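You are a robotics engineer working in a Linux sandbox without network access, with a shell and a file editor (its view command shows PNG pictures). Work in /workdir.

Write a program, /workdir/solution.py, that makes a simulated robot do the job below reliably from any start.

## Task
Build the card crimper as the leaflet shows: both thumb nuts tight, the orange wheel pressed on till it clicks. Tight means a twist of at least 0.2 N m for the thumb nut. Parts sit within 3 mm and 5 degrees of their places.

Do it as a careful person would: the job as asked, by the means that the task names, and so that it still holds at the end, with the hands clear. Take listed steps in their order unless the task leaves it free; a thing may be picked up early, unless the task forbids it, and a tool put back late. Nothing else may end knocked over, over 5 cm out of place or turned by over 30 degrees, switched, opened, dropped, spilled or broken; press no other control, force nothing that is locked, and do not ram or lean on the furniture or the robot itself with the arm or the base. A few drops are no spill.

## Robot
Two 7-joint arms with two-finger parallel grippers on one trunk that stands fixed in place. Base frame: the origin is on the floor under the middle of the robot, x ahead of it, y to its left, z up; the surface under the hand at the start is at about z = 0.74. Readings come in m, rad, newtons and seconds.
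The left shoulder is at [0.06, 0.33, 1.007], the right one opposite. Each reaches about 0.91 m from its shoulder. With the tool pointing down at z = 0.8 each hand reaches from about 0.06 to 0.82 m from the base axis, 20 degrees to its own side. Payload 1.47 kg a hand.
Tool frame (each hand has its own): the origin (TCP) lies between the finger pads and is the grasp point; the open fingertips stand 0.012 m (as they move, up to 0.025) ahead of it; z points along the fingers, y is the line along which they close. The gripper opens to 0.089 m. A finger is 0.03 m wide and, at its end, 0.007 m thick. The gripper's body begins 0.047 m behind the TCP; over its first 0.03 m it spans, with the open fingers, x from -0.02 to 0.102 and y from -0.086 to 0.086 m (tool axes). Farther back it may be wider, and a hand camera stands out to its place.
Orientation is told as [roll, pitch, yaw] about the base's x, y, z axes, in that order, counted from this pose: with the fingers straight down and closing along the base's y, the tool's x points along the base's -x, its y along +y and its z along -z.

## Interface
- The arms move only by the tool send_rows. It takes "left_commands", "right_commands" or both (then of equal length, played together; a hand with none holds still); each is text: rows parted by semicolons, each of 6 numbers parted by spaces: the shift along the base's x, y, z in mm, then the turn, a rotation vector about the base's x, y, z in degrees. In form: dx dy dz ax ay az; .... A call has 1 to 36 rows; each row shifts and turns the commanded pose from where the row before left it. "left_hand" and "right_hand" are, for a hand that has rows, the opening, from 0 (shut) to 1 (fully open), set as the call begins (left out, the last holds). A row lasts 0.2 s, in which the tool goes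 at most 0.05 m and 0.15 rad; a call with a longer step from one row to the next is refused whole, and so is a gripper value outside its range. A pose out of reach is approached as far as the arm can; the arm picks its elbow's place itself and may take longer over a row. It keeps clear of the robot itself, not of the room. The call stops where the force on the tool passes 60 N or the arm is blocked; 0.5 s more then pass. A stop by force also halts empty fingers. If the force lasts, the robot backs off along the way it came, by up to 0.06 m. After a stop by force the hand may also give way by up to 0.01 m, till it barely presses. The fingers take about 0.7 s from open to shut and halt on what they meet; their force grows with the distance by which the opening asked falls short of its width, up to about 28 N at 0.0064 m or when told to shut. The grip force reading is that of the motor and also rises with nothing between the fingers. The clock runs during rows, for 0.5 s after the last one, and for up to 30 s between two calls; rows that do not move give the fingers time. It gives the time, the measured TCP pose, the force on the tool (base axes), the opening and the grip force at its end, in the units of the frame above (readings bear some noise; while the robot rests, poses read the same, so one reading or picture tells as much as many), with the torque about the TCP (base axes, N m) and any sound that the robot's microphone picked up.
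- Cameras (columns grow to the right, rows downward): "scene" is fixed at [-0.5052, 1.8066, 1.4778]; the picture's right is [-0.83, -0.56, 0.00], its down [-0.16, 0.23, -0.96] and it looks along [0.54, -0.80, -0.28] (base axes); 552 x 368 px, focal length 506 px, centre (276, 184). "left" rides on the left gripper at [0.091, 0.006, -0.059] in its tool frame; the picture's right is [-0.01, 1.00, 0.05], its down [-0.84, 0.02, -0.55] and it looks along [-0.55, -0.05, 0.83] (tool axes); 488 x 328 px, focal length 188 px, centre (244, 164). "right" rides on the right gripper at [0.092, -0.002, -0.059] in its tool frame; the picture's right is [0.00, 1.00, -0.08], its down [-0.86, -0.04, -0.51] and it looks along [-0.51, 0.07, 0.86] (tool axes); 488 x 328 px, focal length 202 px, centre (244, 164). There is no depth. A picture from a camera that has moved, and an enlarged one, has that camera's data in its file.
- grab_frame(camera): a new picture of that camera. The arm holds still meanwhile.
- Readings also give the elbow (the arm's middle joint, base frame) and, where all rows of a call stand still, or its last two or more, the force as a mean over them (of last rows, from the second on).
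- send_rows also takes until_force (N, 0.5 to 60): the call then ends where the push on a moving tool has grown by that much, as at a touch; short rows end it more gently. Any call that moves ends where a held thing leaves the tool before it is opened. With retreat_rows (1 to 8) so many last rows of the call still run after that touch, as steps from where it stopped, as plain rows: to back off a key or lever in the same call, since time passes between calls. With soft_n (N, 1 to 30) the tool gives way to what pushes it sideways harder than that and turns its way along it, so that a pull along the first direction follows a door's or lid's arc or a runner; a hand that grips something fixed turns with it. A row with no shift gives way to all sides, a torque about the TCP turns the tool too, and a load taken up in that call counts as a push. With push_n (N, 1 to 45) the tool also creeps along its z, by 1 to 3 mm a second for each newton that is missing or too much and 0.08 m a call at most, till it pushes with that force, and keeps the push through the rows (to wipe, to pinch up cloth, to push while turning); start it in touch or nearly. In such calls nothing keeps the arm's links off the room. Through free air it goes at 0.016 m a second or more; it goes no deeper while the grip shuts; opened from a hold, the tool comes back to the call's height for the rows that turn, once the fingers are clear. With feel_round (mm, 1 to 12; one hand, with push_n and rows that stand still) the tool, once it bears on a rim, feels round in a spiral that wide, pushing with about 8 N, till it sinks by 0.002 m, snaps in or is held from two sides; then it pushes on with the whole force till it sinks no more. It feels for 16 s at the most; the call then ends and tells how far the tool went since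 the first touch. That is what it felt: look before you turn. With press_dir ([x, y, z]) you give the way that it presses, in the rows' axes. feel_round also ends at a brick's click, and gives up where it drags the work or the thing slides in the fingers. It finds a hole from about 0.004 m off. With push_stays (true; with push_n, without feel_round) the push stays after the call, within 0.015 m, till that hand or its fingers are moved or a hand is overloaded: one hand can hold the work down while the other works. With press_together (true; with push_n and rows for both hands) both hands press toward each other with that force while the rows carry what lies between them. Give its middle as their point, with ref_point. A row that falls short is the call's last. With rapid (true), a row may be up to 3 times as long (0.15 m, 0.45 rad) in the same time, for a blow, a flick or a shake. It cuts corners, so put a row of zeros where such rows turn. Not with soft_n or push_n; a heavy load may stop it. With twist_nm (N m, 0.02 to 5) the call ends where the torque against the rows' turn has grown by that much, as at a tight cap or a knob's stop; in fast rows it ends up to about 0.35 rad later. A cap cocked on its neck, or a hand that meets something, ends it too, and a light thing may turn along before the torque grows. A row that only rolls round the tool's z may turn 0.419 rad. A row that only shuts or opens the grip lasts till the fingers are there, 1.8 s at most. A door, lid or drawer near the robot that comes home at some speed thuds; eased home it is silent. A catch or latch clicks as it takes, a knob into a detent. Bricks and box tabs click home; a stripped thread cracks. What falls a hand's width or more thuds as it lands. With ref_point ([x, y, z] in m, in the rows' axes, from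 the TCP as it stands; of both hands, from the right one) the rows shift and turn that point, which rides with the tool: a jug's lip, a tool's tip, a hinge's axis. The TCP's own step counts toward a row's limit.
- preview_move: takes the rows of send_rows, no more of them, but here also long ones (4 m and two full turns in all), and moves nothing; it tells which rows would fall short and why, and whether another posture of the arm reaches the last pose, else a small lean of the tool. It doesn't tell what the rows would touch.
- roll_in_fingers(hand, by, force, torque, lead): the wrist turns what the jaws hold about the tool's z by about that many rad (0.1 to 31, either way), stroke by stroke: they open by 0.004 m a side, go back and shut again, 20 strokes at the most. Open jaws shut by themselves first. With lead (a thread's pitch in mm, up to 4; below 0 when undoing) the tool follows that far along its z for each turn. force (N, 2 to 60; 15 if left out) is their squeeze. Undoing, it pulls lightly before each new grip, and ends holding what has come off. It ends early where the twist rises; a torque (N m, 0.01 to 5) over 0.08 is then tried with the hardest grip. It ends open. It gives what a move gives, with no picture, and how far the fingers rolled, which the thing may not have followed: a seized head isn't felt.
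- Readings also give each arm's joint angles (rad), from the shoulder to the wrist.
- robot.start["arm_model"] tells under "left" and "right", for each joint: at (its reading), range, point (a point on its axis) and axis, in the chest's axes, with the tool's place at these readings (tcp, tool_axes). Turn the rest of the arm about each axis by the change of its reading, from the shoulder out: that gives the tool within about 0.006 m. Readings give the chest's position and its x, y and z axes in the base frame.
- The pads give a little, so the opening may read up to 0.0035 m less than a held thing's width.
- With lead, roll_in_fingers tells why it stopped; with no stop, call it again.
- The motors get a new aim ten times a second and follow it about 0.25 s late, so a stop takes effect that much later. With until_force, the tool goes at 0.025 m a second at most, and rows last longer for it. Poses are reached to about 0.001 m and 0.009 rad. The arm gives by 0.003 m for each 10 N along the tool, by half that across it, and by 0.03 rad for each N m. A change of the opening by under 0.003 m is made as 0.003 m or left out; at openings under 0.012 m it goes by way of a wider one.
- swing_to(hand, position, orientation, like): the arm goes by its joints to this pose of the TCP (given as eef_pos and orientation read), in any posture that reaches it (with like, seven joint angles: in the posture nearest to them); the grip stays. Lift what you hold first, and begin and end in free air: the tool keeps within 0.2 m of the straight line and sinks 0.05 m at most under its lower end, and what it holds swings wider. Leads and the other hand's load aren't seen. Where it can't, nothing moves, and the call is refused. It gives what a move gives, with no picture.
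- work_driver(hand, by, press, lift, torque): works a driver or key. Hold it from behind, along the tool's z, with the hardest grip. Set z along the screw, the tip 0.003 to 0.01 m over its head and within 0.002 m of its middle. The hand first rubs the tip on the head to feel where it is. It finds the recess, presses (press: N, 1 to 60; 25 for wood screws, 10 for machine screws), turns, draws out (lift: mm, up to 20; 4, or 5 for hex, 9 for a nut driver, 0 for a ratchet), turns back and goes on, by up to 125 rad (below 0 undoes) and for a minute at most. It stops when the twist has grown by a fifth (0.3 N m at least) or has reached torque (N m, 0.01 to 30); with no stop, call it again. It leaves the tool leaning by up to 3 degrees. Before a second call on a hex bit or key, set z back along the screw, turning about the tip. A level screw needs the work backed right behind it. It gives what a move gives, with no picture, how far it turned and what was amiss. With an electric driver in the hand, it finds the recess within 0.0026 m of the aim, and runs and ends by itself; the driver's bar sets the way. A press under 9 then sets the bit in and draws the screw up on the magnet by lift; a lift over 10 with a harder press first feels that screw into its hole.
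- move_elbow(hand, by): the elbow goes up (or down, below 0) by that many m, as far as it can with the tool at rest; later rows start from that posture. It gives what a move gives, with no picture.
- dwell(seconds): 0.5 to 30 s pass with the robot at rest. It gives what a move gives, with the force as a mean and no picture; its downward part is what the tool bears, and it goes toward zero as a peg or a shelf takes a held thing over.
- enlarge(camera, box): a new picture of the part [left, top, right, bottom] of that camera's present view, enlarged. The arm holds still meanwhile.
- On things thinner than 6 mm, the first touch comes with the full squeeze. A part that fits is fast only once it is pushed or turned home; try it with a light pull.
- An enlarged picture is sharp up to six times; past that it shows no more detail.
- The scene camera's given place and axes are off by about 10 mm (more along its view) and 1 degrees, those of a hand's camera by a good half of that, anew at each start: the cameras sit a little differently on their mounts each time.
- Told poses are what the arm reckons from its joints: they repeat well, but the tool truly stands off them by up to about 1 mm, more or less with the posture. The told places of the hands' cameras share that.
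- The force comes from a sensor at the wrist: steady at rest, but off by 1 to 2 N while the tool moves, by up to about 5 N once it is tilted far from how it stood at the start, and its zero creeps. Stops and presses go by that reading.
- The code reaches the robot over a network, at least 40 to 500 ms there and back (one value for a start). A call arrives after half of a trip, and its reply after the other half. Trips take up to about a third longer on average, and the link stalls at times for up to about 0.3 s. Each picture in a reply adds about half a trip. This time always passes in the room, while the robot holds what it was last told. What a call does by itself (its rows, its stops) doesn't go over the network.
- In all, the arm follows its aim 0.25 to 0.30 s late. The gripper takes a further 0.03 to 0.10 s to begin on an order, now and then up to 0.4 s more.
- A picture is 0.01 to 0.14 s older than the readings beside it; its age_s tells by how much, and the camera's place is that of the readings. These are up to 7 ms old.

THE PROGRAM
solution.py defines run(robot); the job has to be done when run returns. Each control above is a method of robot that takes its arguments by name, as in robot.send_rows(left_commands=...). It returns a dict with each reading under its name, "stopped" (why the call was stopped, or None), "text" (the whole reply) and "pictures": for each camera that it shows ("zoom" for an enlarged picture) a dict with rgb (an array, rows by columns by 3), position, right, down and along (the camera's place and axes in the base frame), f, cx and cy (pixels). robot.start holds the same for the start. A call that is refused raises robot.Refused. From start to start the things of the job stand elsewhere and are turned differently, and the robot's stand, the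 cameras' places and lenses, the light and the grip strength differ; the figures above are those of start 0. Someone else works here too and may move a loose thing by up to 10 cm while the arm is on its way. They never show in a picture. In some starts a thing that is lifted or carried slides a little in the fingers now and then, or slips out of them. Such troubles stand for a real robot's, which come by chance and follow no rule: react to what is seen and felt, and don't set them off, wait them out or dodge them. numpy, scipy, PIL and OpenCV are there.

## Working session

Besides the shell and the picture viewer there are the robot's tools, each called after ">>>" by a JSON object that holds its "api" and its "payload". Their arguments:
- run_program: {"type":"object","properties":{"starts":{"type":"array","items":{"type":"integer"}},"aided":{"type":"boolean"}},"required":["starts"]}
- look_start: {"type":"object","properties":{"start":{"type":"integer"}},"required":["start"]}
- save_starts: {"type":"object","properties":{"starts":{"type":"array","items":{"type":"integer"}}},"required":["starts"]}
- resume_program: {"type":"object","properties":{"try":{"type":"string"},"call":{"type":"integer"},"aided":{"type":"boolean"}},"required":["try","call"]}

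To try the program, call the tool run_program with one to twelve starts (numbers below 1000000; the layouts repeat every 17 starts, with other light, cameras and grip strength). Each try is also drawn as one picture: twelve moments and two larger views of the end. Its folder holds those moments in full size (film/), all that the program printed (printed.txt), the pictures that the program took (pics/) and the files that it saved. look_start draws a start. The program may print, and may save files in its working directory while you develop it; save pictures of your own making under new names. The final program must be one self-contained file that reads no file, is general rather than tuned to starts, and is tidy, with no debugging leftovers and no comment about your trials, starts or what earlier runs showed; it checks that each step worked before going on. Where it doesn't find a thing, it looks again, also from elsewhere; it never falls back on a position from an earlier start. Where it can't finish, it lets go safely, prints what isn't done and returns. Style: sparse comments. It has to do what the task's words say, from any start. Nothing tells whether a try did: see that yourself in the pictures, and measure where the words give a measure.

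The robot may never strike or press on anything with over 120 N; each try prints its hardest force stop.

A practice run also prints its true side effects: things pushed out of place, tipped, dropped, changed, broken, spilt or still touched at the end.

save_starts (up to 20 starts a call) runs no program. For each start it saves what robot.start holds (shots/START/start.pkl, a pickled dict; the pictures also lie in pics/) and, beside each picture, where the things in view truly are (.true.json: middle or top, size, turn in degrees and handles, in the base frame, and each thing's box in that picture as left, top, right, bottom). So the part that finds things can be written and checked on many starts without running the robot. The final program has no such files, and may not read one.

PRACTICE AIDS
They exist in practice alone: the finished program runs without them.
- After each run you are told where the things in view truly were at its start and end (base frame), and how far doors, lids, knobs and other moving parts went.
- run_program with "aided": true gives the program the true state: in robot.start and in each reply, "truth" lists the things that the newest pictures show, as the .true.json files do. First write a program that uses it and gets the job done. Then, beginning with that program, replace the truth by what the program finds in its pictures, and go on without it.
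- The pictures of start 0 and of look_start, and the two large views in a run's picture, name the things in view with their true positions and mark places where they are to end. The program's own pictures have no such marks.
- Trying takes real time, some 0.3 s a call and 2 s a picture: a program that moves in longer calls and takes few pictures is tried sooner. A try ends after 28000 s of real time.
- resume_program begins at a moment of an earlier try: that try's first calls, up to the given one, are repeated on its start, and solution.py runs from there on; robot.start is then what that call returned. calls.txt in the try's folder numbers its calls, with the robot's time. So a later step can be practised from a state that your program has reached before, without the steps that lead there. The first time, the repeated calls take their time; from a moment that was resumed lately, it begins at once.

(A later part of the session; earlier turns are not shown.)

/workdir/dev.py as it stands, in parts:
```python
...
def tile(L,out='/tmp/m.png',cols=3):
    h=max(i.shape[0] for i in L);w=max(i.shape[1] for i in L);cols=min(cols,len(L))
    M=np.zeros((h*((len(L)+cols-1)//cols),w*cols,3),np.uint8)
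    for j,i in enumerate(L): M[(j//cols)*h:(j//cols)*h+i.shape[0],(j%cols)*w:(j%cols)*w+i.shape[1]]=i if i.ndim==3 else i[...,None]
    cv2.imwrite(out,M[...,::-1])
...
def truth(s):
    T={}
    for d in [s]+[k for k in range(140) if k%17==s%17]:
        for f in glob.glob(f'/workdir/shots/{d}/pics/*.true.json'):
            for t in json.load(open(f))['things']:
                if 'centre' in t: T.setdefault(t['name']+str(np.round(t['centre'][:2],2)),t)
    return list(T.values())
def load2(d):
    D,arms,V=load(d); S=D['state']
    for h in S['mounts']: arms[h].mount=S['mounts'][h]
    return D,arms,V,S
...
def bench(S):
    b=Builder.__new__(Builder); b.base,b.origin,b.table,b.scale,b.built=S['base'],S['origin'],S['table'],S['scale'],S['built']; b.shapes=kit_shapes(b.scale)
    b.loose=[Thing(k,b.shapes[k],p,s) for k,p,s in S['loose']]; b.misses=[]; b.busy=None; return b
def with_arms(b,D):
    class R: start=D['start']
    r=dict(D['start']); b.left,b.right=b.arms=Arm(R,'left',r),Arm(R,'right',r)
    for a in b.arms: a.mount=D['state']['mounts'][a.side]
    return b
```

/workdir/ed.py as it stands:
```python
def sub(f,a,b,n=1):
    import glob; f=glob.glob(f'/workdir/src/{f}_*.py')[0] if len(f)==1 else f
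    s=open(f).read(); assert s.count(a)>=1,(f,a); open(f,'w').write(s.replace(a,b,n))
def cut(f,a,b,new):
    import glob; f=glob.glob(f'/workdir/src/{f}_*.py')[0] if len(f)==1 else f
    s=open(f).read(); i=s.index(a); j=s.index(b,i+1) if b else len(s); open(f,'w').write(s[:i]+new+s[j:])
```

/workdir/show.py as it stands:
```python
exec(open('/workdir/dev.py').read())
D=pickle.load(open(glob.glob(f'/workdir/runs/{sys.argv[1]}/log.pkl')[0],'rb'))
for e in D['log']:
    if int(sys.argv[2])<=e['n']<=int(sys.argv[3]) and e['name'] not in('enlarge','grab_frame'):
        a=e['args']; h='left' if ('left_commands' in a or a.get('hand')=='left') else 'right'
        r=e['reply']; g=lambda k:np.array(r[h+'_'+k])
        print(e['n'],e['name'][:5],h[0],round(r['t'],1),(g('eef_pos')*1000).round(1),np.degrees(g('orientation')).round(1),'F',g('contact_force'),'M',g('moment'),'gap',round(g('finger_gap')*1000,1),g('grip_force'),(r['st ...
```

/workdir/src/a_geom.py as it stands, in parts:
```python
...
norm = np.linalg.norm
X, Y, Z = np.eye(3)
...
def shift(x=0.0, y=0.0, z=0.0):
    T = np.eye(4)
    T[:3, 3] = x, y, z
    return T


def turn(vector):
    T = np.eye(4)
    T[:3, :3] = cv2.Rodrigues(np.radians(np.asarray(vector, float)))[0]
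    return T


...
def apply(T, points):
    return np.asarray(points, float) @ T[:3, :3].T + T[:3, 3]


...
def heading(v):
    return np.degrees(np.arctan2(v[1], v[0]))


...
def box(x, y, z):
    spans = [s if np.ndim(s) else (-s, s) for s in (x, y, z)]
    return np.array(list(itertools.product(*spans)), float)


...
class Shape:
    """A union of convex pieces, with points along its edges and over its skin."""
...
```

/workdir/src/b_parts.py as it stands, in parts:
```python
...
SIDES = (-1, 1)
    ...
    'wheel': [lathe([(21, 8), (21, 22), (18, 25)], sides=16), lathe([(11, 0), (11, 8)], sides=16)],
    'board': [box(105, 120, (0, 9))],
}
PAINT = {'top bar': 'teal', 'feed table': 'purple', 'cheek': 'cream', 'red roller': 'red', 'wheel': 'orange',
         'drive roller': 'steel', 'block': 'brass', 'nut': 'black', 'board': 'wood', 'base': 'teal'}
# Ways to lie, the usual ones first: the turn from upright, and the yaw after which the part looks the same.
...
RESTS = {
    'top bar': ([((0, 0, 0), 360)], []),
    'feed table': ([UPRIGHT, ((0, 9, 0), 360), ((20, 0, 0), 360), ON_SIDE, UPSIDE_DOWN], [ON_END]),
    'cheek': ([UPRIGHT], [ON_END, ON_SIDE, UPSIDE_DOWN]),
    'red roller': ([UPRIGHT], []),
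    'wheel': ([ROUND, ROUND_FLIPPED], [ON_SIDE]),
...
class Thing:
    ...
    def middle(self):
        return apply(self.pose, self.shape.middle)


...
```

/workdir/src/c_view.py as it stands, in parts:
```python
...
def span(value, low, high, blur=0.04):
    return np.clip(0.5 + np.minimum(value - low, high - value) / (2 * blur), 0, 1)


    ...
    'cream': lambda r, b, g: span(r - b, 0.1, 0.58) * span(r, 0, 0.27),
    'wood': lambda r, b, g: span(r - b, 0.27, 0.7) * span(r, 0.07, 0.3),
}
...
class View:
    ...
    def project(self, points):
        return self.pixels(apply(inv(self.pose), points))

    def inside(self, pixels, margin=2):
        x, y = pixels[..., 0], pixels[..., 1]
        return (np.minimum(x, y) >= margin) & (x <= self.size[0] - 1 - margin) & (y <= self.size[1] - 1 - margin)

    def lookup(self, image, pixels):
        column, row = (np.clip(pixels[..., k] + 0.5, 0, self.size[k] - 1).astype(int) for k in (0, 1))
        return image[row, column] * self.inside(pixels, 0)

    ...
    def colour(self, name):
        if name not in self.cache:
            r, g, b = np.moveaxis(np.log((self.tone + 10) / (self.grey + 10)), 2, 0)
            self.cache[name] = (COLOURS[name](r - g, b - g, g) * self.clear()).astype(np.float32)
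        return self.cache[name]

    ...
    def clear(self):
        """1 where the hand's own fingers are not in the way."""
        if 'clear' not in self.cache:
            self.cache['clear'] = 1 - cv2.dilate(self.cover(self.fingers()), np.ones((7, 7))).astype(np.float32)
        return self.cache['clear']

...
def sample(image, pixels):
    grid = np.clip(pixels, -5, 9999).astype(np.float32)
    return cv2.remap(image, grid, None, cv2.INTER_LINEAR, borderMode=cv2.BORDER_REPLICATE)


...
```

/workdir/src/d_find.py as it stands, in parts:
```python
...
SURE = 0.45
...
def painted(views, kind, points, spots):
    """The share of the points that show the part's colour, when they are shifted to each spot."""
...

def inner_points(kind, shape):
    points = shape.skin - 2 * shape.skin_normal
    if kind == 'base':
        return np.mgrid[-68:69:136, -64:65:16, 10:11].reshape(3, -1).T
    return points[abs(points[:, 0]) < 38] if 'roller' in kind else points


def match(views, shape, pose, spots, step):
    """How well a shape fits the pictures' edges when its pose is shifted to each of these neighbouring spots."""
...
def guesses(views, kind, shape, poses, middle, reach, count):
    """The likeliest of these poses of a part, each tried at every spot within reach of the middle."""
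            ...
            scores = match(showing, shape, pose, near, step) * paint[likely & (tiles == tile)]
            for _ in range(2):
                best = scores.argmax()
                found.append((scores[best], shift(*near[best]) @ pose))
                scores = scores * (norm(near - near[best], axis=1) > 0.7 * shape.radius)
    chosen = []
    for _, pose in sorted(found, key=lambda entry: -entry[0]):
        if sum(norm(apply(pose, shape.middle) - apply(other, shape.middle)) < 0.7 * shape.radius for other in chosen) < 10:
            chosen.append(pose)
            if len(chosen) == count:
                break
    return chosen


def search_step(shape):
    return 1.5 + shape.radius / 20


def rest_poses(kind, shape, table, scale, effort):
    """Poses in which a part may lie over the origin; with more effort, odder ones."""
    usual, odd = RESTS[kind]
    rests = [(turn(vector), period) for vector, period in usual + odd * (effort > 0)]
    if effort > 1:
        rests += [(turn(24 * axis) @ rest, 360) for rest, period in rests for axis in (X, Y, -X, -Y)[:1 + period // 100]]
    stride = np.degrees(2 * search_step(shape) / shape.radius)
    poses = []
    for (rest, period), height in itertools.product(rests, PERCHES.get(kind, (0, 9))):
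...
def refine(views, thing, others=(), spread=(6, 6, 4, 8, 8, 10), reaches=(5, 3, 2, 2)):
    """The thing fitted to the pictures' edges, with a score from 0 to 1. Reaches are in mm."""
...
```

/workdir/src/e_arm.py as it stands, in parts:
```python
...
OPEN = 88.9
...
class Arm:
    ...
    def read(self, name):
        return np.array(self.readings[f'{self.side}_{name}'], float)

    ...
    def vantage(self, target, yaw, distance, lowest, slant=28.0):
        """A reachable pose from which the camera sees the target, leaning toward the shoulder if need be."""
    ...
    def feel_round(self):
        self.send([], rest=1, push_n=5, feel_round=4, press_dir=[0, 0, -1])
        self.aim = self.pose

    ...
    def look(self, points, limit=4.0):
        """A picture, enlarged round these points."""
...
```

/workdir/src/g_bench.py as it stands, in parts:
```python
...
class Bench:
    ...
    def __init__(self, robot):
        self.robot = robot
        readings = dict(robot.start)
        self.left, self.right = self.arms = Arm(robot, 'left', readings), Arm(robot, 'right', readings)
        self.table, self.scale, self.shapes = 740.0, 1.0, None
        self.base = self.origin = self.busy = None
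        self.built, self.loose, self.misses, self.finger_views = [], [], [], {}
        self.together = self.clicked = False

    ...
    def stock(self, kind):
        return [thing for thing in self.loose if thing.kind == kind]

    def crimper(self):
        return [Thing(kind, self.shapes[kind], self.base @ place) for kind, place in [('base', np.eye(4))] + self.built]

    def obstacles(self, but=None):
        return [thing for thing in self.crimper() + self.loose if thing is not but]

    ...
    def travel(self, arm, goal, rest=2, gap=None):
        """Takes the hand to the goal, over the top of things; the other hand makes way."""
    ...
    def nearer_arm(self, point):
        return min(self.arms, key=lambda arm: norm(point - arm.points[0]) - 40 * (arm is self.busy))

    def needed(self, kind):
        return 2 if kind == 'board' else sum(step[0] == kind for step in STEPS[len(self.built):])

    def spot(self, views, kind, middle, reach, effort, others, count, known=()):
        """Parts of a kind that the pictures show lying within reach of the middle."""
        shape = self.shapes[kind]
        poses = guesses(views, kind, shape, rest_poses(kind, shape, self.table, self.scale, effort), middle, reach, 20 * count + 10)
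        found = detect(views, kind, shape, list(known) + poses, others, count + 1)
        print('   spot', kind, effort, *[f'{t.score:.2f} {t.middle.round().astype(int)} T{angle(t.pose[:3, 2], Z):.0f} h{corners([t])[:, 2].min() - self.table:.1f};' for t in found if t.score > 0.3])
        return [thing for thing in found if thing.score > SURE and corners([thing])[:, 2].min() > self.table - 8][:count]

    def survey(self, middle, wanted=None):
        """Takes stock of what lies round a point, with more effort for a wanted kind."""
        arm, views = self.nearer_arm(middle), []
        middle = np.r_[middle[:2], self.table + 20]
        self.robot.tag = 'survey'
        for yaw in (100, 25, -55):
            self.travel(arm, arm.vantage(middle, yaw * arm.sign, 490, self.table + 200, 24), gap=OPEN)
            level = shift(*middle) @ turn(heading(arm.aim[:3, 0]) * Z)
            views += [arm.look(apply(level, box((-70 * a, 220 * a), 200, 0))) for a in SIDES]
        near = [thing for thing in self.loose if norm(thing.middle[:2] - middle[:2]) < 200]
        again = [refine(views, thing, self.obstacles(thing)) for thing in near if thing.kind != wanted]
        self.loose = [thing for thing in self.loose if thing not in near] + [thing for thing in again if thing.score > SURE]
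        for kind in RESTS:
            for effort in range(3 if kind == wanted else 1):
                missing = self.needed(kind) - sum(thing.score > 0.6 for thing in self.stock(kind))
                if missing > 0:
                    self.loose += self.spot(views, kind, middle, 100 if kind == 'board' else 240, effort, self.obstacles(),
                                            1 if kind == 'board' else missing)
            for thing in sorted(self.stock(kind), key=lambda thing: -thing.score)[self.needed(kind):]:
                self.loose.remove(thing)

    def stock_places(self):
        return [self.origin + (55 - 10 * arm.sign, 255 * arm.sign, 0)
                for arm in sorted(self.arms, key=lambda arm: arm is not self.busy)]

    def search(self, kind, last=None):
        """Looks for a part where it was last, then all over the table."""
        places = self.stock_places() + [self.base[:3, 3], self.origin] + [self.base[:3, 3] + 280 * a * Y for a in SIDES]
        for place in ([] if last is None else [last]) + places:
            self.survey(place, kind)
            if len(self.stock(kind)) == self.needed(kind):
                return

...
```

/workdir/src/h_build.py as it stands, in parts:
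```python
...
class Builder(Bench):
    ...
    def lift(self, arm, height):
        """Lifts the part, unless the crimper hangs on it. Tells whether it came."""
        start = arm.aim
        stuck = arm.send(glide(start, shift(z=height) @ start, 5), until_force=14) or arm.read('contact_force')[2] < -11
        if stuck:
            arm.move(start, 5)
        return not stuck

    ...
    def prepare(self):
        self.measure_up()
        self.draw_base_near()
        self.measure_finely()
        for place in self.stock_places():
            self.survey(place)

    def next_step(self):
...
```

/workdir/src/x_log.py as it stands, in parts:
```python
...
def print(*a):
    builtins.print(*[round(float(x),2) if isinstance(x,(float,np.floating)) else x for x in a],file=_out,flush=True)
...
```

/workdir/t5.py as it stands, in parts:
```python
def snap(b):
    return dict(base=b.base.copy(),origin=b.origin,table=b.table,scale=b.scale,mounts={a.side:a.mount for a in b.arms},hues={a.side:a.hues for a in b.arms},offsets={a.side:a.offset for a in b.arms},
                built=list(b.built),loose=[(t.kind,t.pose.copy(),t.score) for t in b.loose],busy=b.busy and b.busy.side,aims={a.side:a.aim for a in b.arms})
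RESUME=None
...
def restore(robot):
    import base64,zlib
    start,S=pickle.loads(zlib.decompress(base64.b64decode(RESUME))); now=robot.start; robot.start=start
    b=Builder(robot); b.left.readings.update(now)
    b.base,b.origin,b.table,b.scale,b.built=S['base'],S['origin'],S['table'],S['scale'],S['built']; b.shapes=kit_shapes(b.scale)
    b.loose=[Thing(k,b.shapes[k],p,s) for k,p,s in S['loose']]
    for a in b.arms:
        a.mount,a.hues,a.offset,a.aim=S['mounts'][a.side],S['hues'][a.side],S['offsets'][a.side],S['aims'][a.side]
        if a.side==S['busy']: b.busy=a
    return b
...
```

View /tmp/m.png

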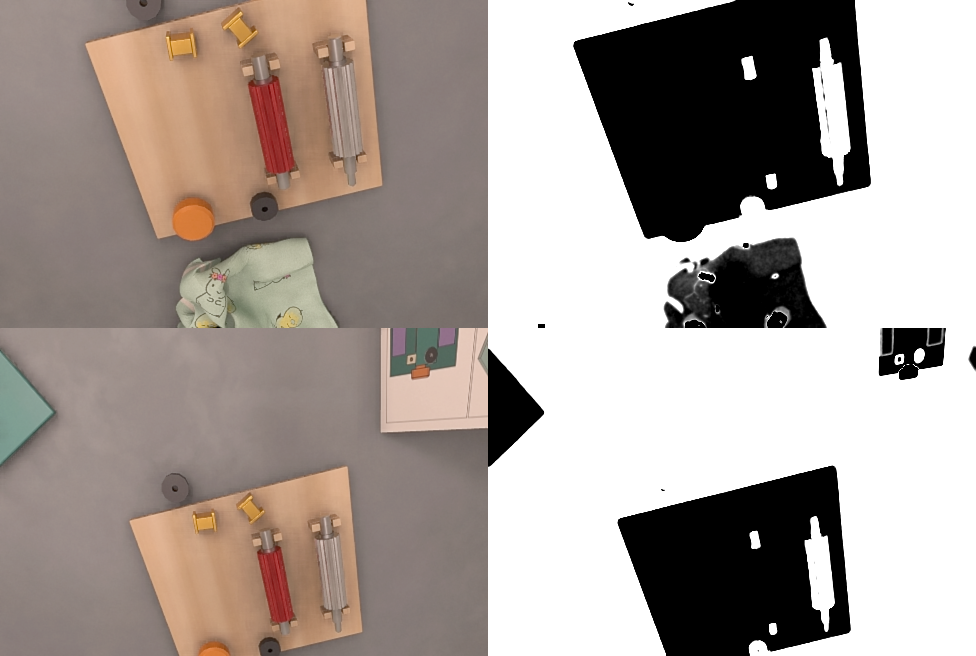

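```bash
cd /workdir; cat > /tmp/t.py <<'E'
exec(open('/workdir/dev.py').read())
for s in range(17):
    T=truth(s); b=[t for t in T if 'base' in t['name']][0]
    print(s,[( (np.array(t['centre'])*1000-np.array(b['centre'])*1000).round().tolist(),t['yaw'],t.get('size')) for t in T if 'leaf' in t['name']][:1],end='; ')
D,arms,V,S=load2('024_start209')
b=bench(S); views=[v for v in V if v.tag=='survey'][6:12]; kind='drive roller'; shape=b.shapes[kind]
mid=b.origin+(65,-255,20)
P=guesses(views, kind, shape, rest_poses(kind, shape, b.table, b.scale, 0), mid, 240, 30)
for p in P:
    t=refine(views,Thing(kind,shape,p)); print(apply(p,shape.middle).round(),round(heading(p[:3,0])),'->',round(t.score,2),t.middle.round())
E
export OMP_NUM_THREADS=1 OPENBLAS_NUM_THREADS=1; python3 /tmp/t.py
```

```text
0 []; 1 []; 2 []; 3 [([322.0, 35.0, 72.0], -88.0, [0.42, 0.193, 0.265])]; 4 []; 5 []; 6 []; 7 []; 8 [([294.0, -53.0, 74.0], -84.0, [0.42, 0.193, 0.265])]; 9 []; 10 []; 11 []; 12 []; 13 []; 14 []; 15 []; 16 []; [ 764. -295.  756.] -94 -> 0.4 [ 765. -295.  754.]
[ 769. -300.  747.] -94 -> 0.38 [ 767. -300.  748.]
[ 764. -289.  765.] -94 -> 0.39 [ 764. -291.  766.]
[ 764. -278.  765.] 86 -> 0.38 [ 765. -276.  764.]
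[ 764. -295.  756.] -86 -> 0.38 [ 761. -293.  760.]
[ 769. -300.  747.] -86 -> 0.36 [ 770. -300.  744.]
[ 764. -289.  765.] -86 -> 0.38 [ 764. -292.  764.]
[ 764. -289.  756.] 86 -> 0.39 [ 766. -290.  750.]
[ 764. -273.  765.] 94 -> 0.36 [ 765. -275.  764.]
[ 769. -295.  765.] -78 -> 0.31 [ 769. -293.  765.]
[830. -69. 765.] -86 -> 0.29 [830. -69. 763.]
[835. -64. 756.] -86 -> 0.34 [836. -65. 754.]
[ 923. -157.  747.] -8 -> 0.26 [ 925. -155.  745.]
[ 923. -157.  765.] 172 -> 0.27 [ 924. -156.  763.]
[ 923. -157.  756.] -8 -> 0.3 [ 924. -154.  756.]
[ 638. -404.  747.] 8 -> 0.24 [ 639. -404.  749.]
[ 912. -146.  765.] 180 -> 0.27 [ 912. -146.  767.]
[ 918. -157.  747.] 172 -> 0.28 [ 918. -155.  746.]
[835. -69. 765.] -94 -> 0.26 [833. -68. 763.]
[ 660. -404.  747.] 0 -> 0.24 [ 661. -404.  747.]
[841. -64. 747.] -86 -> 0.37 [840. -66. 748.]
[ 918. -152.  747.] 0 -> 0.27 [ 918. -152.  749.]
[846. -64. 756.] -94 -> 0.24 [852. -63. 756.]
[841. -75. 747.] -94 -> 0.26 [841. -74. 743.]
[ 923. -146.  765.] 0 -> 0.25 [ 924. -145.  766.]
[ 918. -146.  747.] 0 -> 0.28 [ 919. -146.  746.]
[ 918. -152.  756.] 0 -> 0.26 [ 916. -153.  756.]
[ 918. -146.  756.] 0 -> 0.27 [ 919. -146.  753.]
[ 714. -404.  747.] 8 -> 0.24 [ 714. -406.  747.]
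[852. -25. 756.] 94 -> 0.29 [854. -24. 757.]
```

```bash
cd /workdir && cat > /tmp/t.py <<'E'
exec(open('/workdir/dev.py').read())
L=[];LF=[]
for r in [f'024_start{s}' for s in range(204,216)]+['017_start12','020_start13','017_start14','017_start16']:
    D,arms,V,S=load2(r); views=[v for v in V if v.tag=='survey'][:12]+[v for v in V if v.tag=='over']
    o=S['origin']; g=np.stack(np.meshgrid(np.arange(520,-520,-3.5)+o[1],np.arange(400,-170,-3.5)+o[0]),-1)[...,::-1]; P=np.concatenate([g,np.full(g.shape[:2]+(1,),S['table'])],-1)
    im=np.zeros(P.shape,np.uint8)
    for v in views[::-1]:
        px=v.project(P); m=v.lookup(v.clear(),px)>0; im[m]=sample(v.rgb,px)[m]
    for dx in (200,270): im[int((400-dx)/3.5),::3]=(255,0,0)
    L.append(im); LF+=[v.rgb for v in V if v.tag=='leaflet']
tile(L,cols=4); tile([cv2.resize(i,None,fx=.8,fy=.8,interpolation=cv2.INTER_AREA) for i in LF],'/tmp/l.png',3)
E
export OMP_NUM_THREADS=1 OPENBLAS_NUM_THREADS=1; python3 /tmp/t.py
```

```text
(no output)
```

View /tmp/m.png

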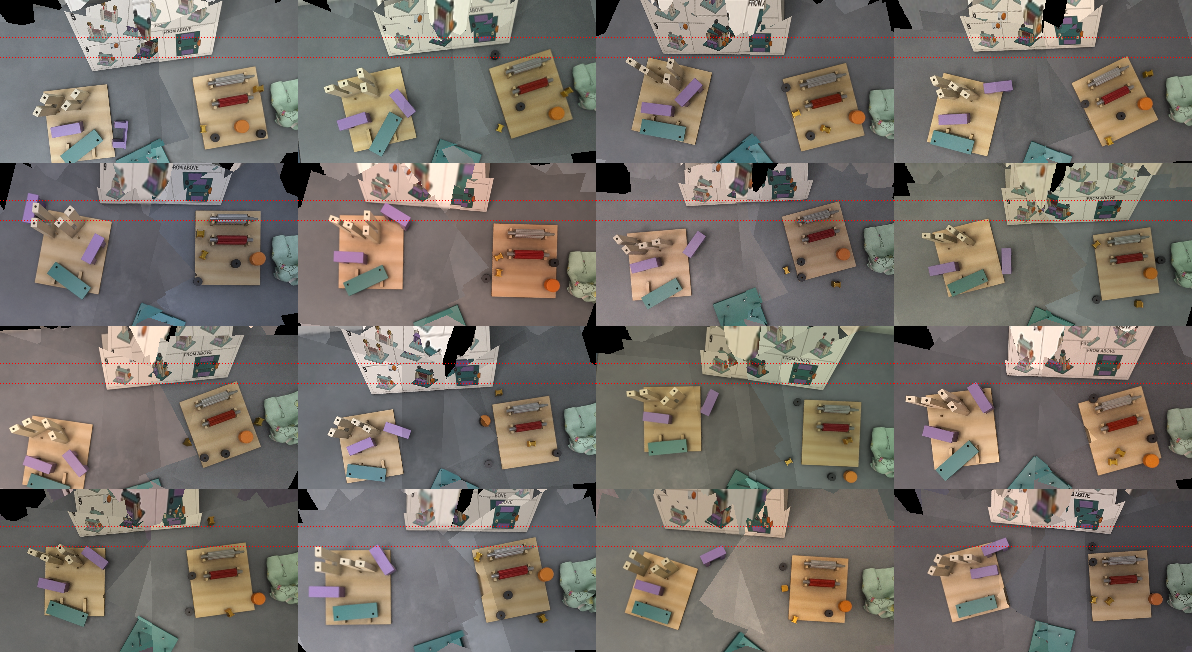

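View /tmp/l.png

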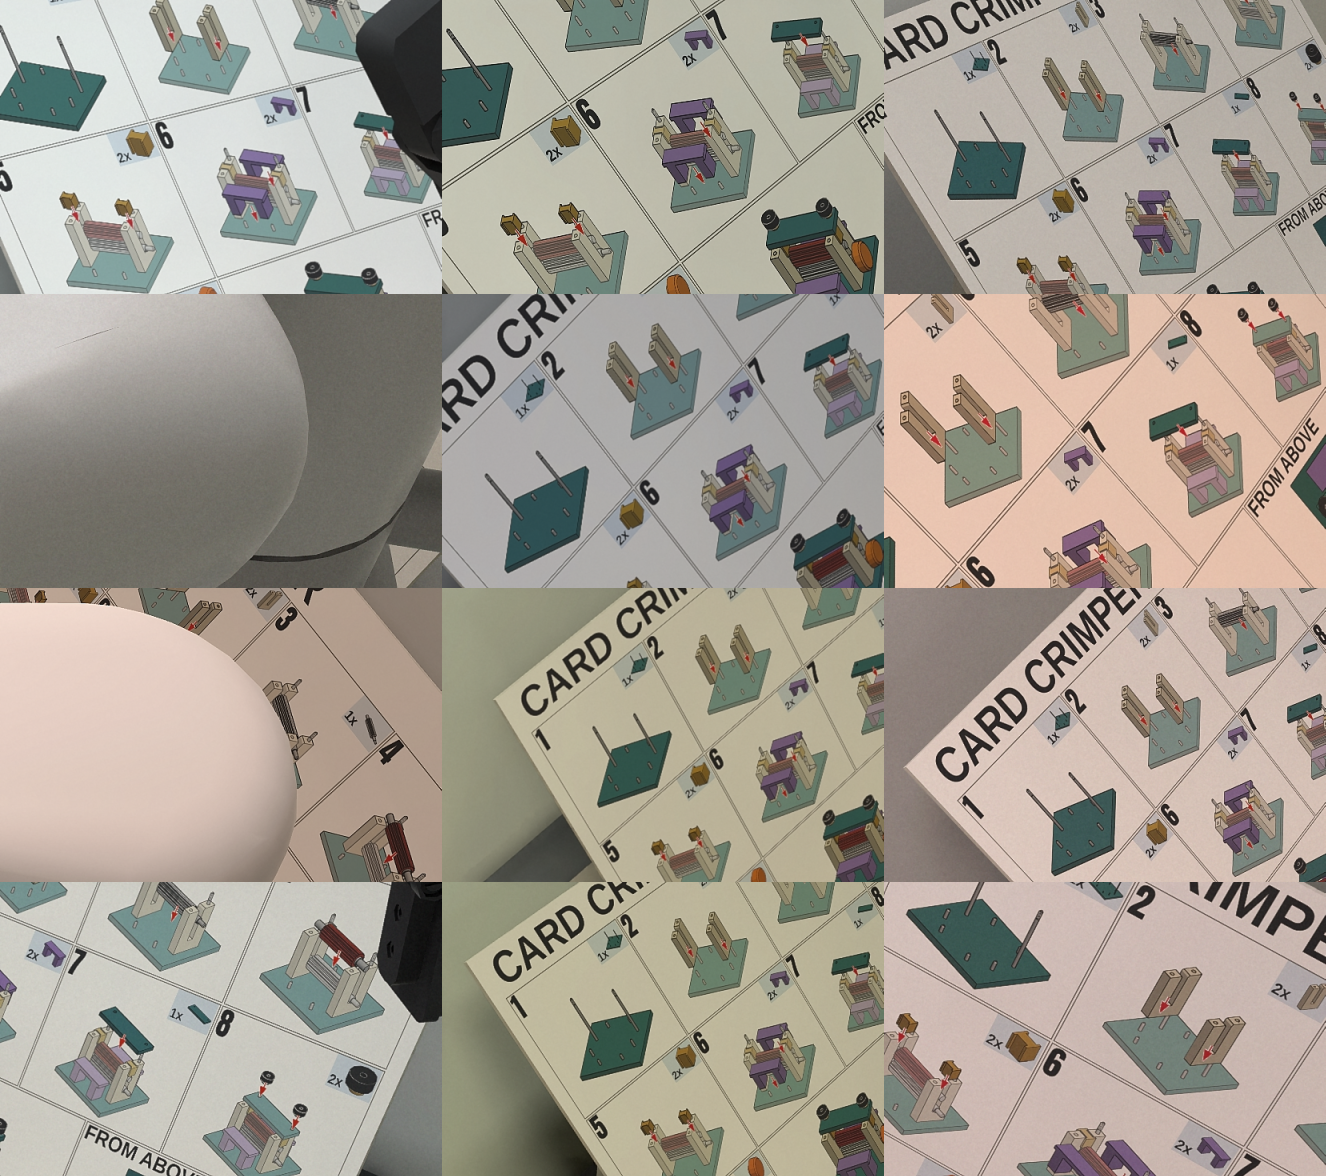

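```bash
cd /workdir
python3 - <<'E'
from ed import *
sub('c',"""    'wood': lambda""","""    'paper': lambda r, b, g: span(r - b, -0.12, 0.24) * span(r, -0.07, 0.12) * span(g, 0.3, 3, 0.1),
    'mint': lambda r, b, g: span(r, -0.26, -0.045, 0.02) * span(b, -0.3, -0.035, 0.02),
    'wood': lambda""")
sub('b',"""    'board': [box(105, 120, (0, 9))],
""","""    'board': [box(105, 120, (0, 9))],
    'leaflet': [np.vstack([box((-10, 195), 218, (0, 8)), box((175, 195), 218, 270)])],
""")
sub('b',"""'board': 'wood', 'base': 'teal'}""","""'board': 'wood', 'base': 'teal',
         'leaflet': 'paper', 'towel': 'mint'}""")
sub('d','''def inner_points(''','''def spot_leaflet(views, origin):
    """The leaflet on its stand, beyond the base: paper along its lower edge, and none round that."""
    spots = origin + np.mgrid[100:340:5, -150:151:10, 0:1].reshape(3, -1).T
    paper = [(x, y, 1.4 * x) for x in (5, 12) for y in range(-200, 201, 40)]
    bare = [(-6, y, 0) for y in range(-200, 201, 40)] + [(x, 222 * a, 1.4 * x) for x in (5, 12) for a in SIDES]
    fits = []
    for yaw in range(-18, 19, 2):
        scores = np.subtract(*(painted(views, 'leaflet', apply(turn(yaw * Z), points), spots) for points in (paper, bare)))
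        fits.append((scores.max(), shift(*spots[scores.argmax()]) @ turn(yaw * Z)))
    score, pose = max(fits, key=lambda fit: fit[0])
    return [Thing('leaflet', LEAFLET, pose, score)] if score > 0.3 else []


def spot_towel(views, middle, table):
    """The tea towel, as a slab round its patch of colour."""
    grid = np.mgrid[-330:331:6, -400:401:6, 0:1][..., 0].T + (*middle[:2], table + 12)
    mask = painted(views, 'towel', 0 * Z[None], grid.reshape(-1, 3)).reshape(grid.shape[:2]) > 0.5
    labels, count = ndimage.label(ndimage.binary_opening(mask, iterations=2))
    patches = [grid[labels == k] for k in range(1, count + 1)]
    hulls = [patch[ConvexHull(patch[:, :2]).vertices] for patch in patches if len(patch) > 120]
    return [Thing('towel', Shape([np.vstack([hull - 12 * Z, hull + 25 * Z])], step=6.0), np.eye(4)) for hull in hulls]


def inner_points(''')
sub('b',"""    'leaflet': [np.vstack([box((-10, 195), 218, (0, 8)), box((175, 195), 218, 270)])],
}
""","""}
LEAFLET = Shape([np.vstack([box((-10, 195), 218, (0, 8)), box((175, 195), 218, (262, 270))])], step=8.0)
""")
E
cat >> dev.py <<'E'
ALL=[f'024_start{s}' for s in range(204,216)]+['017_start12','020_start13','017_start14','017_start16']
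E
cat > /tmp/t.py <<'E'
exec(open('/workdir/dev.py').read())
L=[];LF=[]
for r in ALL:
    D,arms,V,S=load2(r); views=[v for v in V if v.tag=='survey'][:12]; ov=[v for v in V if v.tag=='over']
    o=S['origin']; g=np.stack(np.meshgrid(np.arange(360,-680,-3.5)+o[1],np.arange(400,-170,-3.5)+o[0]),-1)[...,::-1]; P=np.concatenate([g,np.full(g.shape[:2]+(1,),S['table'])],-1)
    im=np.zeros(P.shape,np.uint8)
    for v in (views+ov)[::-1]:
        px=v.project(P); m=v.lookup(v.clear(),px)>0; im[m]=sample(v.rgb,px)[m]
    T=spot_leaflet(ov,o)
    for h,sg in(('left',1),('right',-1)): T+=spot_towel([v for v in views if v.arm.side==h],o+(55,255*sg,0),S['table'])
    print(r,[(t.kind,round(t.score,2)) for t in T])
    for t in T:
        p=apply(t.pose,t.shape.edge); p=p[p[:,2]<S['table']+3]
        for q in p: cv2.circle(im,(int((360-q[1]+o[1])/3.5),int((400-q[0]+o[0])/3.5)),0,(255,0,0))
    L.append(im)
tile(L,cols=4)
E
export OMP_NUM_THREADS=1 OPENBLAS_NUM_THREADS=1; python3 /tmp/t.py | sed 's/np.float64//g'
```

```text
024_start204 [('leaflet', (0.65)), ('towel', 0.0)]
024_start205 [('leaflet', (0.68)), ('towel', 0.0)]
024_start206 [('leaflet', (0.58)), ('towel', 0.0)]
024_start207 [('leaflet', (0.66)), ('towel', 0.0)]
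024_start208 [('leaflet', (0.64)), ('towel', 0.0)]
024_start209 [('leaflet', (0.53)), ('towel', 0.0)]
024_start210 [('leaflet', (0.41)), ('towel', 0.0)]
024_start211 [('leaflet', (0.34)), ('towel', 0.0)]
024_start212 [('leaflet', (0.49)), ('towel', 0.0)]
024_start213 [('leaflet', (0.67)), ('towel', 0.0)]
024_start214 [('leaflet', (0.62)), ('towel', 0.0)]
024_start215 [('leaflet', (0.67)), ('towel', 0.0)]
017_start12 [('leaflet', (0.76)), ('towel', 0.0)]
020_start13 [('leaflet', (0.3)), ('towel', 0.0)]
017_start14 [('leaflet', (0.45)), ('towel', 0.0)]
017_start16 [('leaflet', (0.79)), ('towel', 0.0)]
```

View /tmp/m.png

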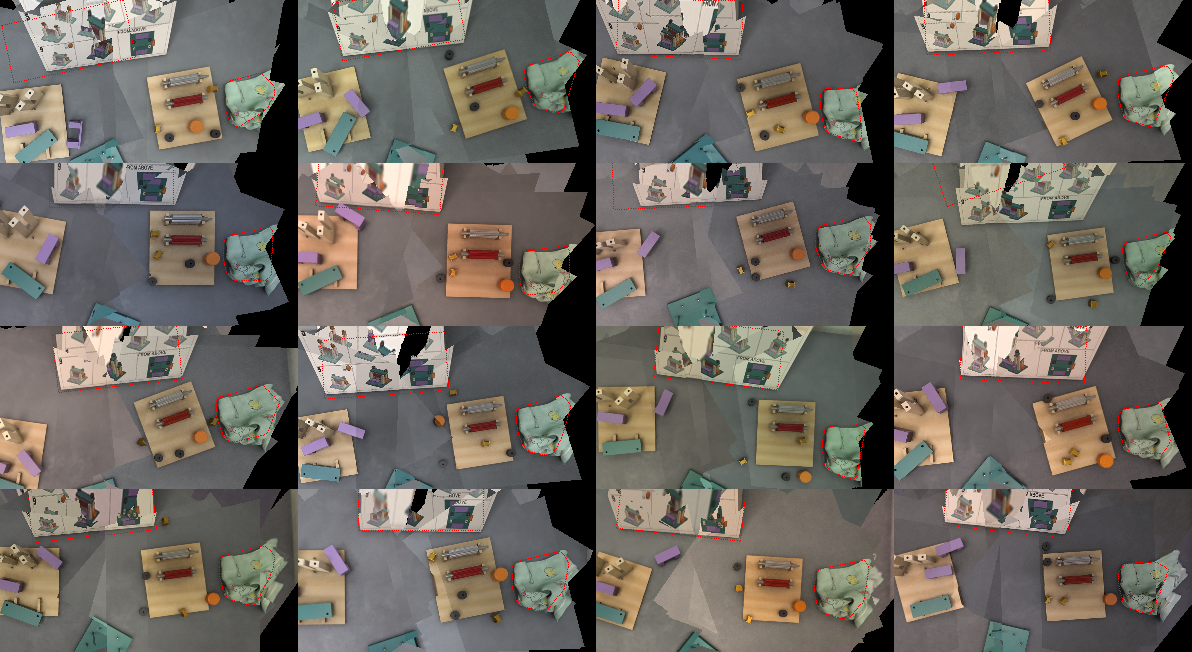

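```bash
cd /workdir && python3 - <<'E'
from ed import *
sub('c',"span(r - b, -0.12, 0.24) * span(r, -0.07, 0.12) * span(g, 0.3, 3, 0.1)","span(r - b, -0.12, 0.28) * span(r, -0.07, 0.14) * span(g, 0.25, 3, 0.1)")
sub('d','''    paper = [(x, y, 1.4 * x) for x in (5, 12) for y in range(-200, 201, 40)]
    bare = [(-6, y, 0) for y in range(-200, 201, 40)] + [(x, 222 * a, 1.4 * x) for x in (5, 12) for a in SIDES]''','''    paper = [(x, y, 1.4 * x) for x in (5, 12) for y in range(-200, 201, 40)]
    bare = [(-6, y, 0) for y in range(-200, 201, 40)] + [(x, 220 * a, 1.4 * x) for x in (5, 12, 20) for a in SIDES]''')
sub('d','''            chosen.append(pose)
            if len(chosen) == count:
                break
    return chosen
''','''            chosen.append(pose)
            if len(chosen) == count:
                break
    return [sharpened(views, shape, pose) for pose in chosen]


def sharpened(views, shape, pose):
    """The best of the poses that lie between a guess and its neighbours on the grid of the search."""
    step, middle = search_step(shape) / 3, apply(pose, shape.middle)
    views = [view for view in views if view.inside(view.project(middle), -20)]
    spots = middle + step * np.mgrid[-3:4, -3:4, -1:2].reshape(3, -1).T
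    fits = []
    for yaw in np.degrees(2 * step / shape.radius) * np.array([0, -1, 1]):
        turned = turn(yaw * Z) @ shift(*-middle) @ pose
        scores = match(views, shape, turned, spots, 1.5 * step)
        fits.append((scores.max(), shift(*spots[scores.argmax()]) @ turned))
    return max(fits, key=lambda fit: fit[0])[1]
''')
cut('g','    def survey(','    def stock_places','''    def views_round(self, middle):
        arm, views = self.nearer_arm(middle), []
        middle = np.r_[middle[:2], self.table + 20]
        self.robot.tag = 'survey'
        for yaw in (100, 25, -55):
            self.travel(arm, arm.vantage(middle, yaw * arm.sign, 490, self.table + 200, 24), gap=OPEN)
            level = shift(*middle) @ turn(heading(arm.aim[:3, 0]) * Z)
            views += [arm.look(apply(level, box((-70 * a, 220 * a), 200, 0))) for a in SIDES]
        return views

    def take_stock(self, views, middle, wanted=None):
        """Notes what lies round a point, with more effort for a wanted kind."""
        near = [thing for thing in self.loose if norm(thing.middle[:2] - middle[:2]) < 200]
        again = [refine(views, thing, self.obstacles(thing)) for thing in near if thing.kind != wanted]
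        self.loose = [thing for thing in self.loose if thing not in near] + [thing for thing in again if thing.score > SURE]
        for kind in RESTS:
            for effort in range(3 if kind == wanted else 1):
                missing = self.needed(kind) - sum(thing.score > 0.6 for thing in self.stock(kind))
                if missing > 0:
                    self.loose += self.spot(views, kind, middle, 100 if kind == 'board' else 240, effort, self.obstacles(),
                                            1 if kind == 'board' else missing)
            for thing in sorted(self.stock(kind), key=lambda thing: -thing.score)[self.needed(kind):]:
                self.loose.remove(thing)

    def survey(self):
        places = self.stock_places()
        pictures = [self.views_round(place) for place in places]
        self.clutter = spot_leaflet(sum(pictures, []), self.origin)
        for views, place in zip(pictures, places):
            self.take_stock(views, place)
            self.cloths += spot_towel(views, place, self.table)

''')
sub('g',"            self.survey(place, kind)\n","            self.take_stock(self.views_round(place), place, kind)\n")
sub('h',"""        for place in self.stock_places():
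            self.survey(place)
""","""        self.survey()
""")
sub('g',"self.built, self.loose, self.misses, self.finger_views = [], [], [], {}","self.built, self.loose, self.clutter, self.cloths, self.misses, self.finger_views = [], [], [], [], [], {}")
sub('g',"self.crimper() + self.loose if","self.crimper() + self.loose + self.clutter if")
sub('dev.py',"b.misses=[];","b.misses=[]; b.clutter=[Thing('leaflet',LEAFLET,p) for p in S.get('clutter',[])]; b.cloths=[Thing('towel',Shape([p],step=6.),np.eye(4)) for p in S.get('cloths',[])];")
sub('t5.py',"built=list(b.built),","built=list(b.built),clutter=[t.pose for t in b.clutter],cloths=[t.shape.corners for t in b.cloths],")
sub('t5.py',"    for a in b.arms:\n","    b.clutter=[Thing('leaflet',LEAFLET,p) for p in S.get('clutter',[])]; b.cloths=[Thing('towel',Shape([p],step=6.),np.eye(4)) for p in S.get('cloths',[])]\n    for a in b.arms:\n")
E
cat > det.py <<'E'
exec(open('/workdir/dev.py').read())
import builtins
out=[]
def print(*a):
    if a[0]=='   spot': out.append(a[1][:2]+':'+','.join(x[:4][1:] for x in a[3:]))
for r in (ALL+sys.argv[2:])[int(sys.argv[1])::2]:
    D,arms,V,S=load2(r); views=[v for v in V if v.tag=='survey'][:12]; S=D['states'][min(D['states'])] if D.get('states') else S
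    b=with_arms(bench(S),D); b.loose=[]; b.built=[]; out.clear(); t0=time.time()
    b.views_round=lambda p:[v for v in views if v.arm.side==('left' if p[1]>b.origin[1] else 'right')]
    b.survey()
    builtins.print(r[-3:],'L',[(round(float(t.score),2),(t.pose[:2,3]-b.origin[:2]).round().tolist()) for t in b.clutter],' '.join(out),round(time.time()-t0),flush=True)
E
export OMP_NUM_THREADS=1 OPENBLAS_NUM_THREADS=1; python3 det.py 0 > /tmp/d0 2>&1 & python3 det.py 1 > /tmp/d1 2>&1; wait; cat /tmp/d0 /tmp/d1
```

```text
Still running in the background as job /tmp/bash_jobs.1000/0811b46630d1 (pid 6026).
```

```bash
cd /workdir && for s in 205 208 210 211 212 213 214 215; do echo == $s $(awk '/  turn/{p=1} /STEP wheel/{p=0} p' runs/024_start$s/log.txt | sed -E 's/find_base.*/FB/; s/  base ([0-9.]*) .* (-?[0-9.]+) *\]/(\1 \2)/' | tr '\n' ' '); done; python3 show.py 024_start207 592 622 | cut -c1-130 | grep -v swing | awk '{print}' | sed -n '3,8p;13,18p'
```

```text
== 205 turn -60.8 (0.67 13.5) turn -16.01 (0.65 7.03) turn -9.64 (0.65 6.53) turn -8.8 (0.65 5.63) turn -8.02 (0.67 3.9) turn -6.69
== 208 turn 32.54 (0.75 -1.03) turn 2.02
== 210 turn -11.12 (0.74 0.6) turn -2.18
== 211 turn 34.51 (0.76 -1.15) turn 2.38
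== 212 turn 82.45 (0.74 -1.14) turn 42.84 (0.75 -1.13) turn 2.12
== 213 turn 36.12 (0.74 -4.08) turn 5.19
== 214 turn 40.07 (0.74 -3.27) turn 4.55
== 215 turn -130.26 (0.77 0.75) turn -67.08 (0.77 0.62) turn -1.35
595 send_ r 1370.6 [411.4 -70.  852. ] [  0.2   0.  159. ] F [0.4 2.5 0.7] M [ 0.24 -0.25 -0.02] gap 46.4 28.6 
596 send_ r 1375.6 [417.2 -78.5 850.6] [  0.5  -0.3 102.9] F [-0.6  2.1  1. ] M [-0.02  0.27  1.39] gap 62.3 28.5 
597 send_ r 1377.3 [418.1 -79.  852.3] [  0.1   0.  100.4] F [-0.6  0.6  0.8] M [-0.13 -0.11 -0.03] gap 66.2 0.0 
598 send_ r 1379.3 [417.6 -78.7 901.9] [  0.1   0.  100.3] F [-0.5  0.8  0.9] M [-0.14 -0.12 -0.04] gap 66.2 0.1 
601 send_ r 1386.8 [368.8 -56.2 972.1] [  0.1   0.1 -39.7] F [-0.3  0.6  0.7] M [-0.11 -0.1  -0.04] gap 88.6 0.0 
604 send_ r 1403.8 [414.1 -74.1 878.4] [ -0.1   0.3 125.1] F [-0.4  0.4  0.9] M [-0.09 -0.09 -0.04] gap 66.2 0.1 
609 send_ r 1415.0 [415.7 -78.  902.6] [-0.3  0.4 99.9] F [-0.6  0.8  0.6] M [-0.14 -0.13 -0.04] gap 66.2 0.1 
612 send_ r 1422.4 [366.4 -56.  972.8] [  0.1  -0.1 -39.7] F [-0.4  0.6  0.5] M [-0.11 -0.11 -0.05] gap 88.6 0.0 
615 send_ r 1439.7 [412.7 -76.9 877.5] [  0.    0.  119.3] F [-0.5  0.8  0.6] M [-0.15 -0.12 -0.04] gap 66.2 0.0 
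616 send_ r 1442.6 [413.2 -76.6 852.8] [  0.   -0.1 119.3] F [-0.4  0.8  0.7] M [-0.14 -0.11 -0.04] gap 66.2 0.1 
617 send_ r 1444.2 [413.8 -76.1 852.9] [ -0.1  -0.1 119.4] F [4.4 3.8 0.7] M [-0.35  0.18  0.07] gap 46.4 27.6 
618 send_ r 1446.7 [413.5 -78.3 851.6] [  0.1   0.1 103.2] F [1.9 3.5 0.8] M [-0.03 -0.07  1.55] gap 55.1 27.5 
```

```bash
cd /workdir && grep -v TOUCH runs/024_start204/log.txt | awk '/STEP feed table 0 call 322/{p=1} p' | grep -v -E "spot (top|board|nut|wheel|block)" | cut -c1-190 | head -70; cat /tmp/d0 /tmp/d1
```

```text
STEP feed table 0 call 322
   spot feed table 0 0.81 [582 212 762] T105 h-0.1;
  plan feed table left ((0, 0, 37.4), 5.7, 8, -22, 6) cost 192.45 lean 37.94 56.13 gaps 20.0 20.0
  pick 0.77 [-0.46 -0.03  0.   -0.   -0.   -0.09]
  held 0.21 [-0.79  0.49 -2.54  0.03  4.85  1.85]
  lowered 3.26 True
  lowered 3.16 True
STEP feed table 1 call 344
   [346] heard: thud
   spot feed table 0
   spot feed table 1
   spot feed table 2
TROUBLE Lost('the feed table is not where it was')
   spot feed table 0 0.83 [376 535 756] T90 h-1.0;
STEP feed table 2 call 363
   spot feed table 0 0.77 [375 535 757] T90 h-0.4;
  plan feed table left ((0, 0, 37.4), 5.7, -8, -22, 6) cost 177.86 lean 23.34 56.13 gaps 20.0 20.0
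  pick 0.68 [ 0.32 -0.73  0.   -0.    0.   -0.19]
  held 0.25 [-2.47 -0.6  -1.9  -0.47 -0.65 -1.9 ]
  lowered 1.67 True
  lowered 1.37 True
STEP feed table 3 call 384
   [386] heard: thud
   spot feed table 0
   spot feed table 1
   spot feed table 2
TROUBLE Lost('the feed table is not where it was')
   spot feed table 0
   spot feed table 1
   spot feed table 2
   spot feed table 0
   spot feed table 1
   spot feed table 2
   spot feed table 0
   spot feed table 1
   spot feed table 2
   spot feed table 0
   spot feed table 1
   spot feed table 2
   spot feed table 0
   spot feed table 1
   spot feed table 2
   spot feed table 0
   spot feed table 1
   spot feed table 2
   spot feed table 0 0.82 [385 430 756] T90 h-1.4;
STEP feed table 4 call 479
   spot feed table 0 0.77 [385 430 757] T90 h-0.3;
  plan feed table left ((0, 0, 37.4), 5.7, 0, -22, 6) cost 176.4 lean 22.0 56.0 gaps 20.0 20.0
  pick 0.71 [ 0.38 -0.18  0.    0.   -0.   -0.14]
TROUBLE Failed('the left arm cannot get there: it found no way there; nothing moved')
  held 0.21 [-0.68 -0.03 -2.52 -0.13  0.51  0.42]
  lowered -4.3 False
STEP feed table 5 call 499
   spot feed table 0 0.78 [398 335 757] T90 h-0.4;
  plan feed table left ((0, 0, 37.4), 5.7, 180, -22, 6) cost 176.4 lean 22.0 56.0 gaps 20.0 20.0
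  pick 0.75 [-0.44 -0.49  0.    0.    0.   -0.09]
TROUBLE Failed('the left arm cannot get there: it found no way there; nothing moved')
  held 0.21 [-1.22 -0.02 -4.73 -0.23 -0.45  0.39]
  lowered -5.29 False
STEP feed table 6 call 520
   spot feed table 0 0.77 [399 335 756] T90 h-0.6;
  plan feed table left ((0, 0, 37.4), 5.7, 0, 22, 6) cost 176.4 lean 22.0 56.0 gaps 20.0 20.0
  pick 0.65 [ 0.45 -0.48  0.    0.    0.    0.04]
  held 0.28 [-2.58  0.96 -0.38  1.35  1.32  0.08]
  lowered -0.65 False
STEP feed table 7 call 542
   spot feed table 0 0.81 [401 335 757] T90 h-0.3;
  plan feed table left ((0, 0, 37.4), 5.7, 0, 22, 6) cost 176.4 lean 22.0 56.0 gaps 20.0 20.0
  pick 0.72 [-0.84 -0.43  0.   -0.    0.    0.18]
204 L [(0.8, [180.0, -10.0])] to:.78,.46 fe:.75,.66 ch:.84,.84 re: wh: dr:.33 bl: nu: bo:.82 re:.82 wh:.82 dr:.74,.32 bl:.77,.74 nu:.85,.82 bo:.87 97
206 L [(0.74, [210.0, 70.0])] to:.81,.70 fe:.75,.73 ch:.82,.80,.35 re: wh: dr: bl: nu: bo:.84 re:.81 wh:.78 dr:.70,.31 bl:.79,.75 nu:.80,.80 bo:.90 90
208 L [(0.74, [255.0, -40.0])] to:.75,.41 fe:.71,.52 ch:.74,.73 re: wh: dr:.42 bl: nu: bo:.74 fe: re:.84 wh:.86 dr:.72 bl:.85,.83 nu:.89,.85 bo:.80 91
210 L [(0.73, [260.0, 0.0])] to:.85,.48 fe:.79,.77 ch:.83,.80 re: wh: dr: bl: nu: bo:.85 re:.83 wh:.85 dr:.74,.31 bl:.68,.68 nu:.89,.85,.31 bo:.82 92
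212 L [(0.83, [195.0, -60.0])] to:.74,.66 fe:.73,.66 ch:.68,.68,.33 re: wh: dr: bl: nu: bo:.75 re:.81 wh:.84 dr:.71,.31 bl:.76,.71 nu:.85,.86,.37 bo:.84 92
214 L [(0.78, [200.0, -60.0])] to:.76,.72 fe:.79,.72 ch:.77,.75 re: wh: dr: bl: nu: bo:.73 re:.79 wh:.74 dr:.70 bl:.69,.69 nu:.88,.78,.37 bo:.84 96
Traceback (most recent call last):
  File "/workdir/det.py", line 8, in <module>
    b=with_arms(bench(S),D); b.loose=[]; b.built=[]; out.clear(); t0=time.time()
                ~~~~~^^^
  File "<string>", line 68, in bench
KeyError: 'built'
205 L [(0.83, [225.0, -10.0])] to:.76,.48 fe:.76,.75 ch:.79,.76 re: wh: dr: bl: nu: bo:.76 re:.76 wh:.75 dr:.63,.36 bl:.81,.75 nu:.87,.78,.32 bo:.81 94
207 L [(0.78, [225.0, 30.0])] to:.79,.48 fe:.79,.75 ch:.79,.80 re: wh: dr:.33,.30 bl: nu: bo:.83 re:.81 wh:.80 dr:.69 bl:.79,.57 nu:.82,.77 bo:.83 98
209 L [(0.77, [245.0, 80.0])] to:.76,.49 fe:.74,.67 ch:.73,.65,.31 re: wh: dr: bl: nu: bo:.77 re:.83 wh:.80 dr:.62,.32 bl:.70,.63 nu:.88,.80 bo:.79 89
211 L [(0.71, [190.0, -90.0])] to:.86,.50 fe:.81,.77 ch:.84,.83,.31 re: wh: dr:.39 bl: nu:.39 bo:.86 re:.80 wh:.79 dr:.73 bl:.61,.59 nu:.84,.84 bo:.84 92
213 L [(0.88, [170.0, 50.0])] to:.76,.68 fe:.81,.77 ch:.82,.83 re: wh: dr: bl: nu: bo:.85 re:.82 wh:.76 dr:.71,.39 bl:.74,.65 nu:.80,.67,.31 bo:.89 95
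215 L [(0.87, [215.0, -90.0])] to:.81,.48 fe:.78,.77 ch:.81,.78 re: wh: dr: bl: nu: bo:.81 re:.80 wh:.78 dr:.62,.31 bl:.74,.66 nu:.76,.70 bo:.91 90
t13 L [(0.69, [255.0, -70.0])] to:.78,.50 fe:.74,.68 ch:.72,.66 re: wh: dr:.32,.33 bl: nu: bo:.76 re:.83 wh:.80 dr:.67 bl:.78,.74 nu:.87,.82 bo:.83 96
Traceback (most recent call last):
  File "/workdir/det.py", line 8, in <module>
    b=with_arms(bench(S),D); b.loose=[]; b.built=[]; out.clear(); t0=time.time()
                ~~~~~^^^
  File "<string>", line 68, in bench
KeyError: 'built'
```

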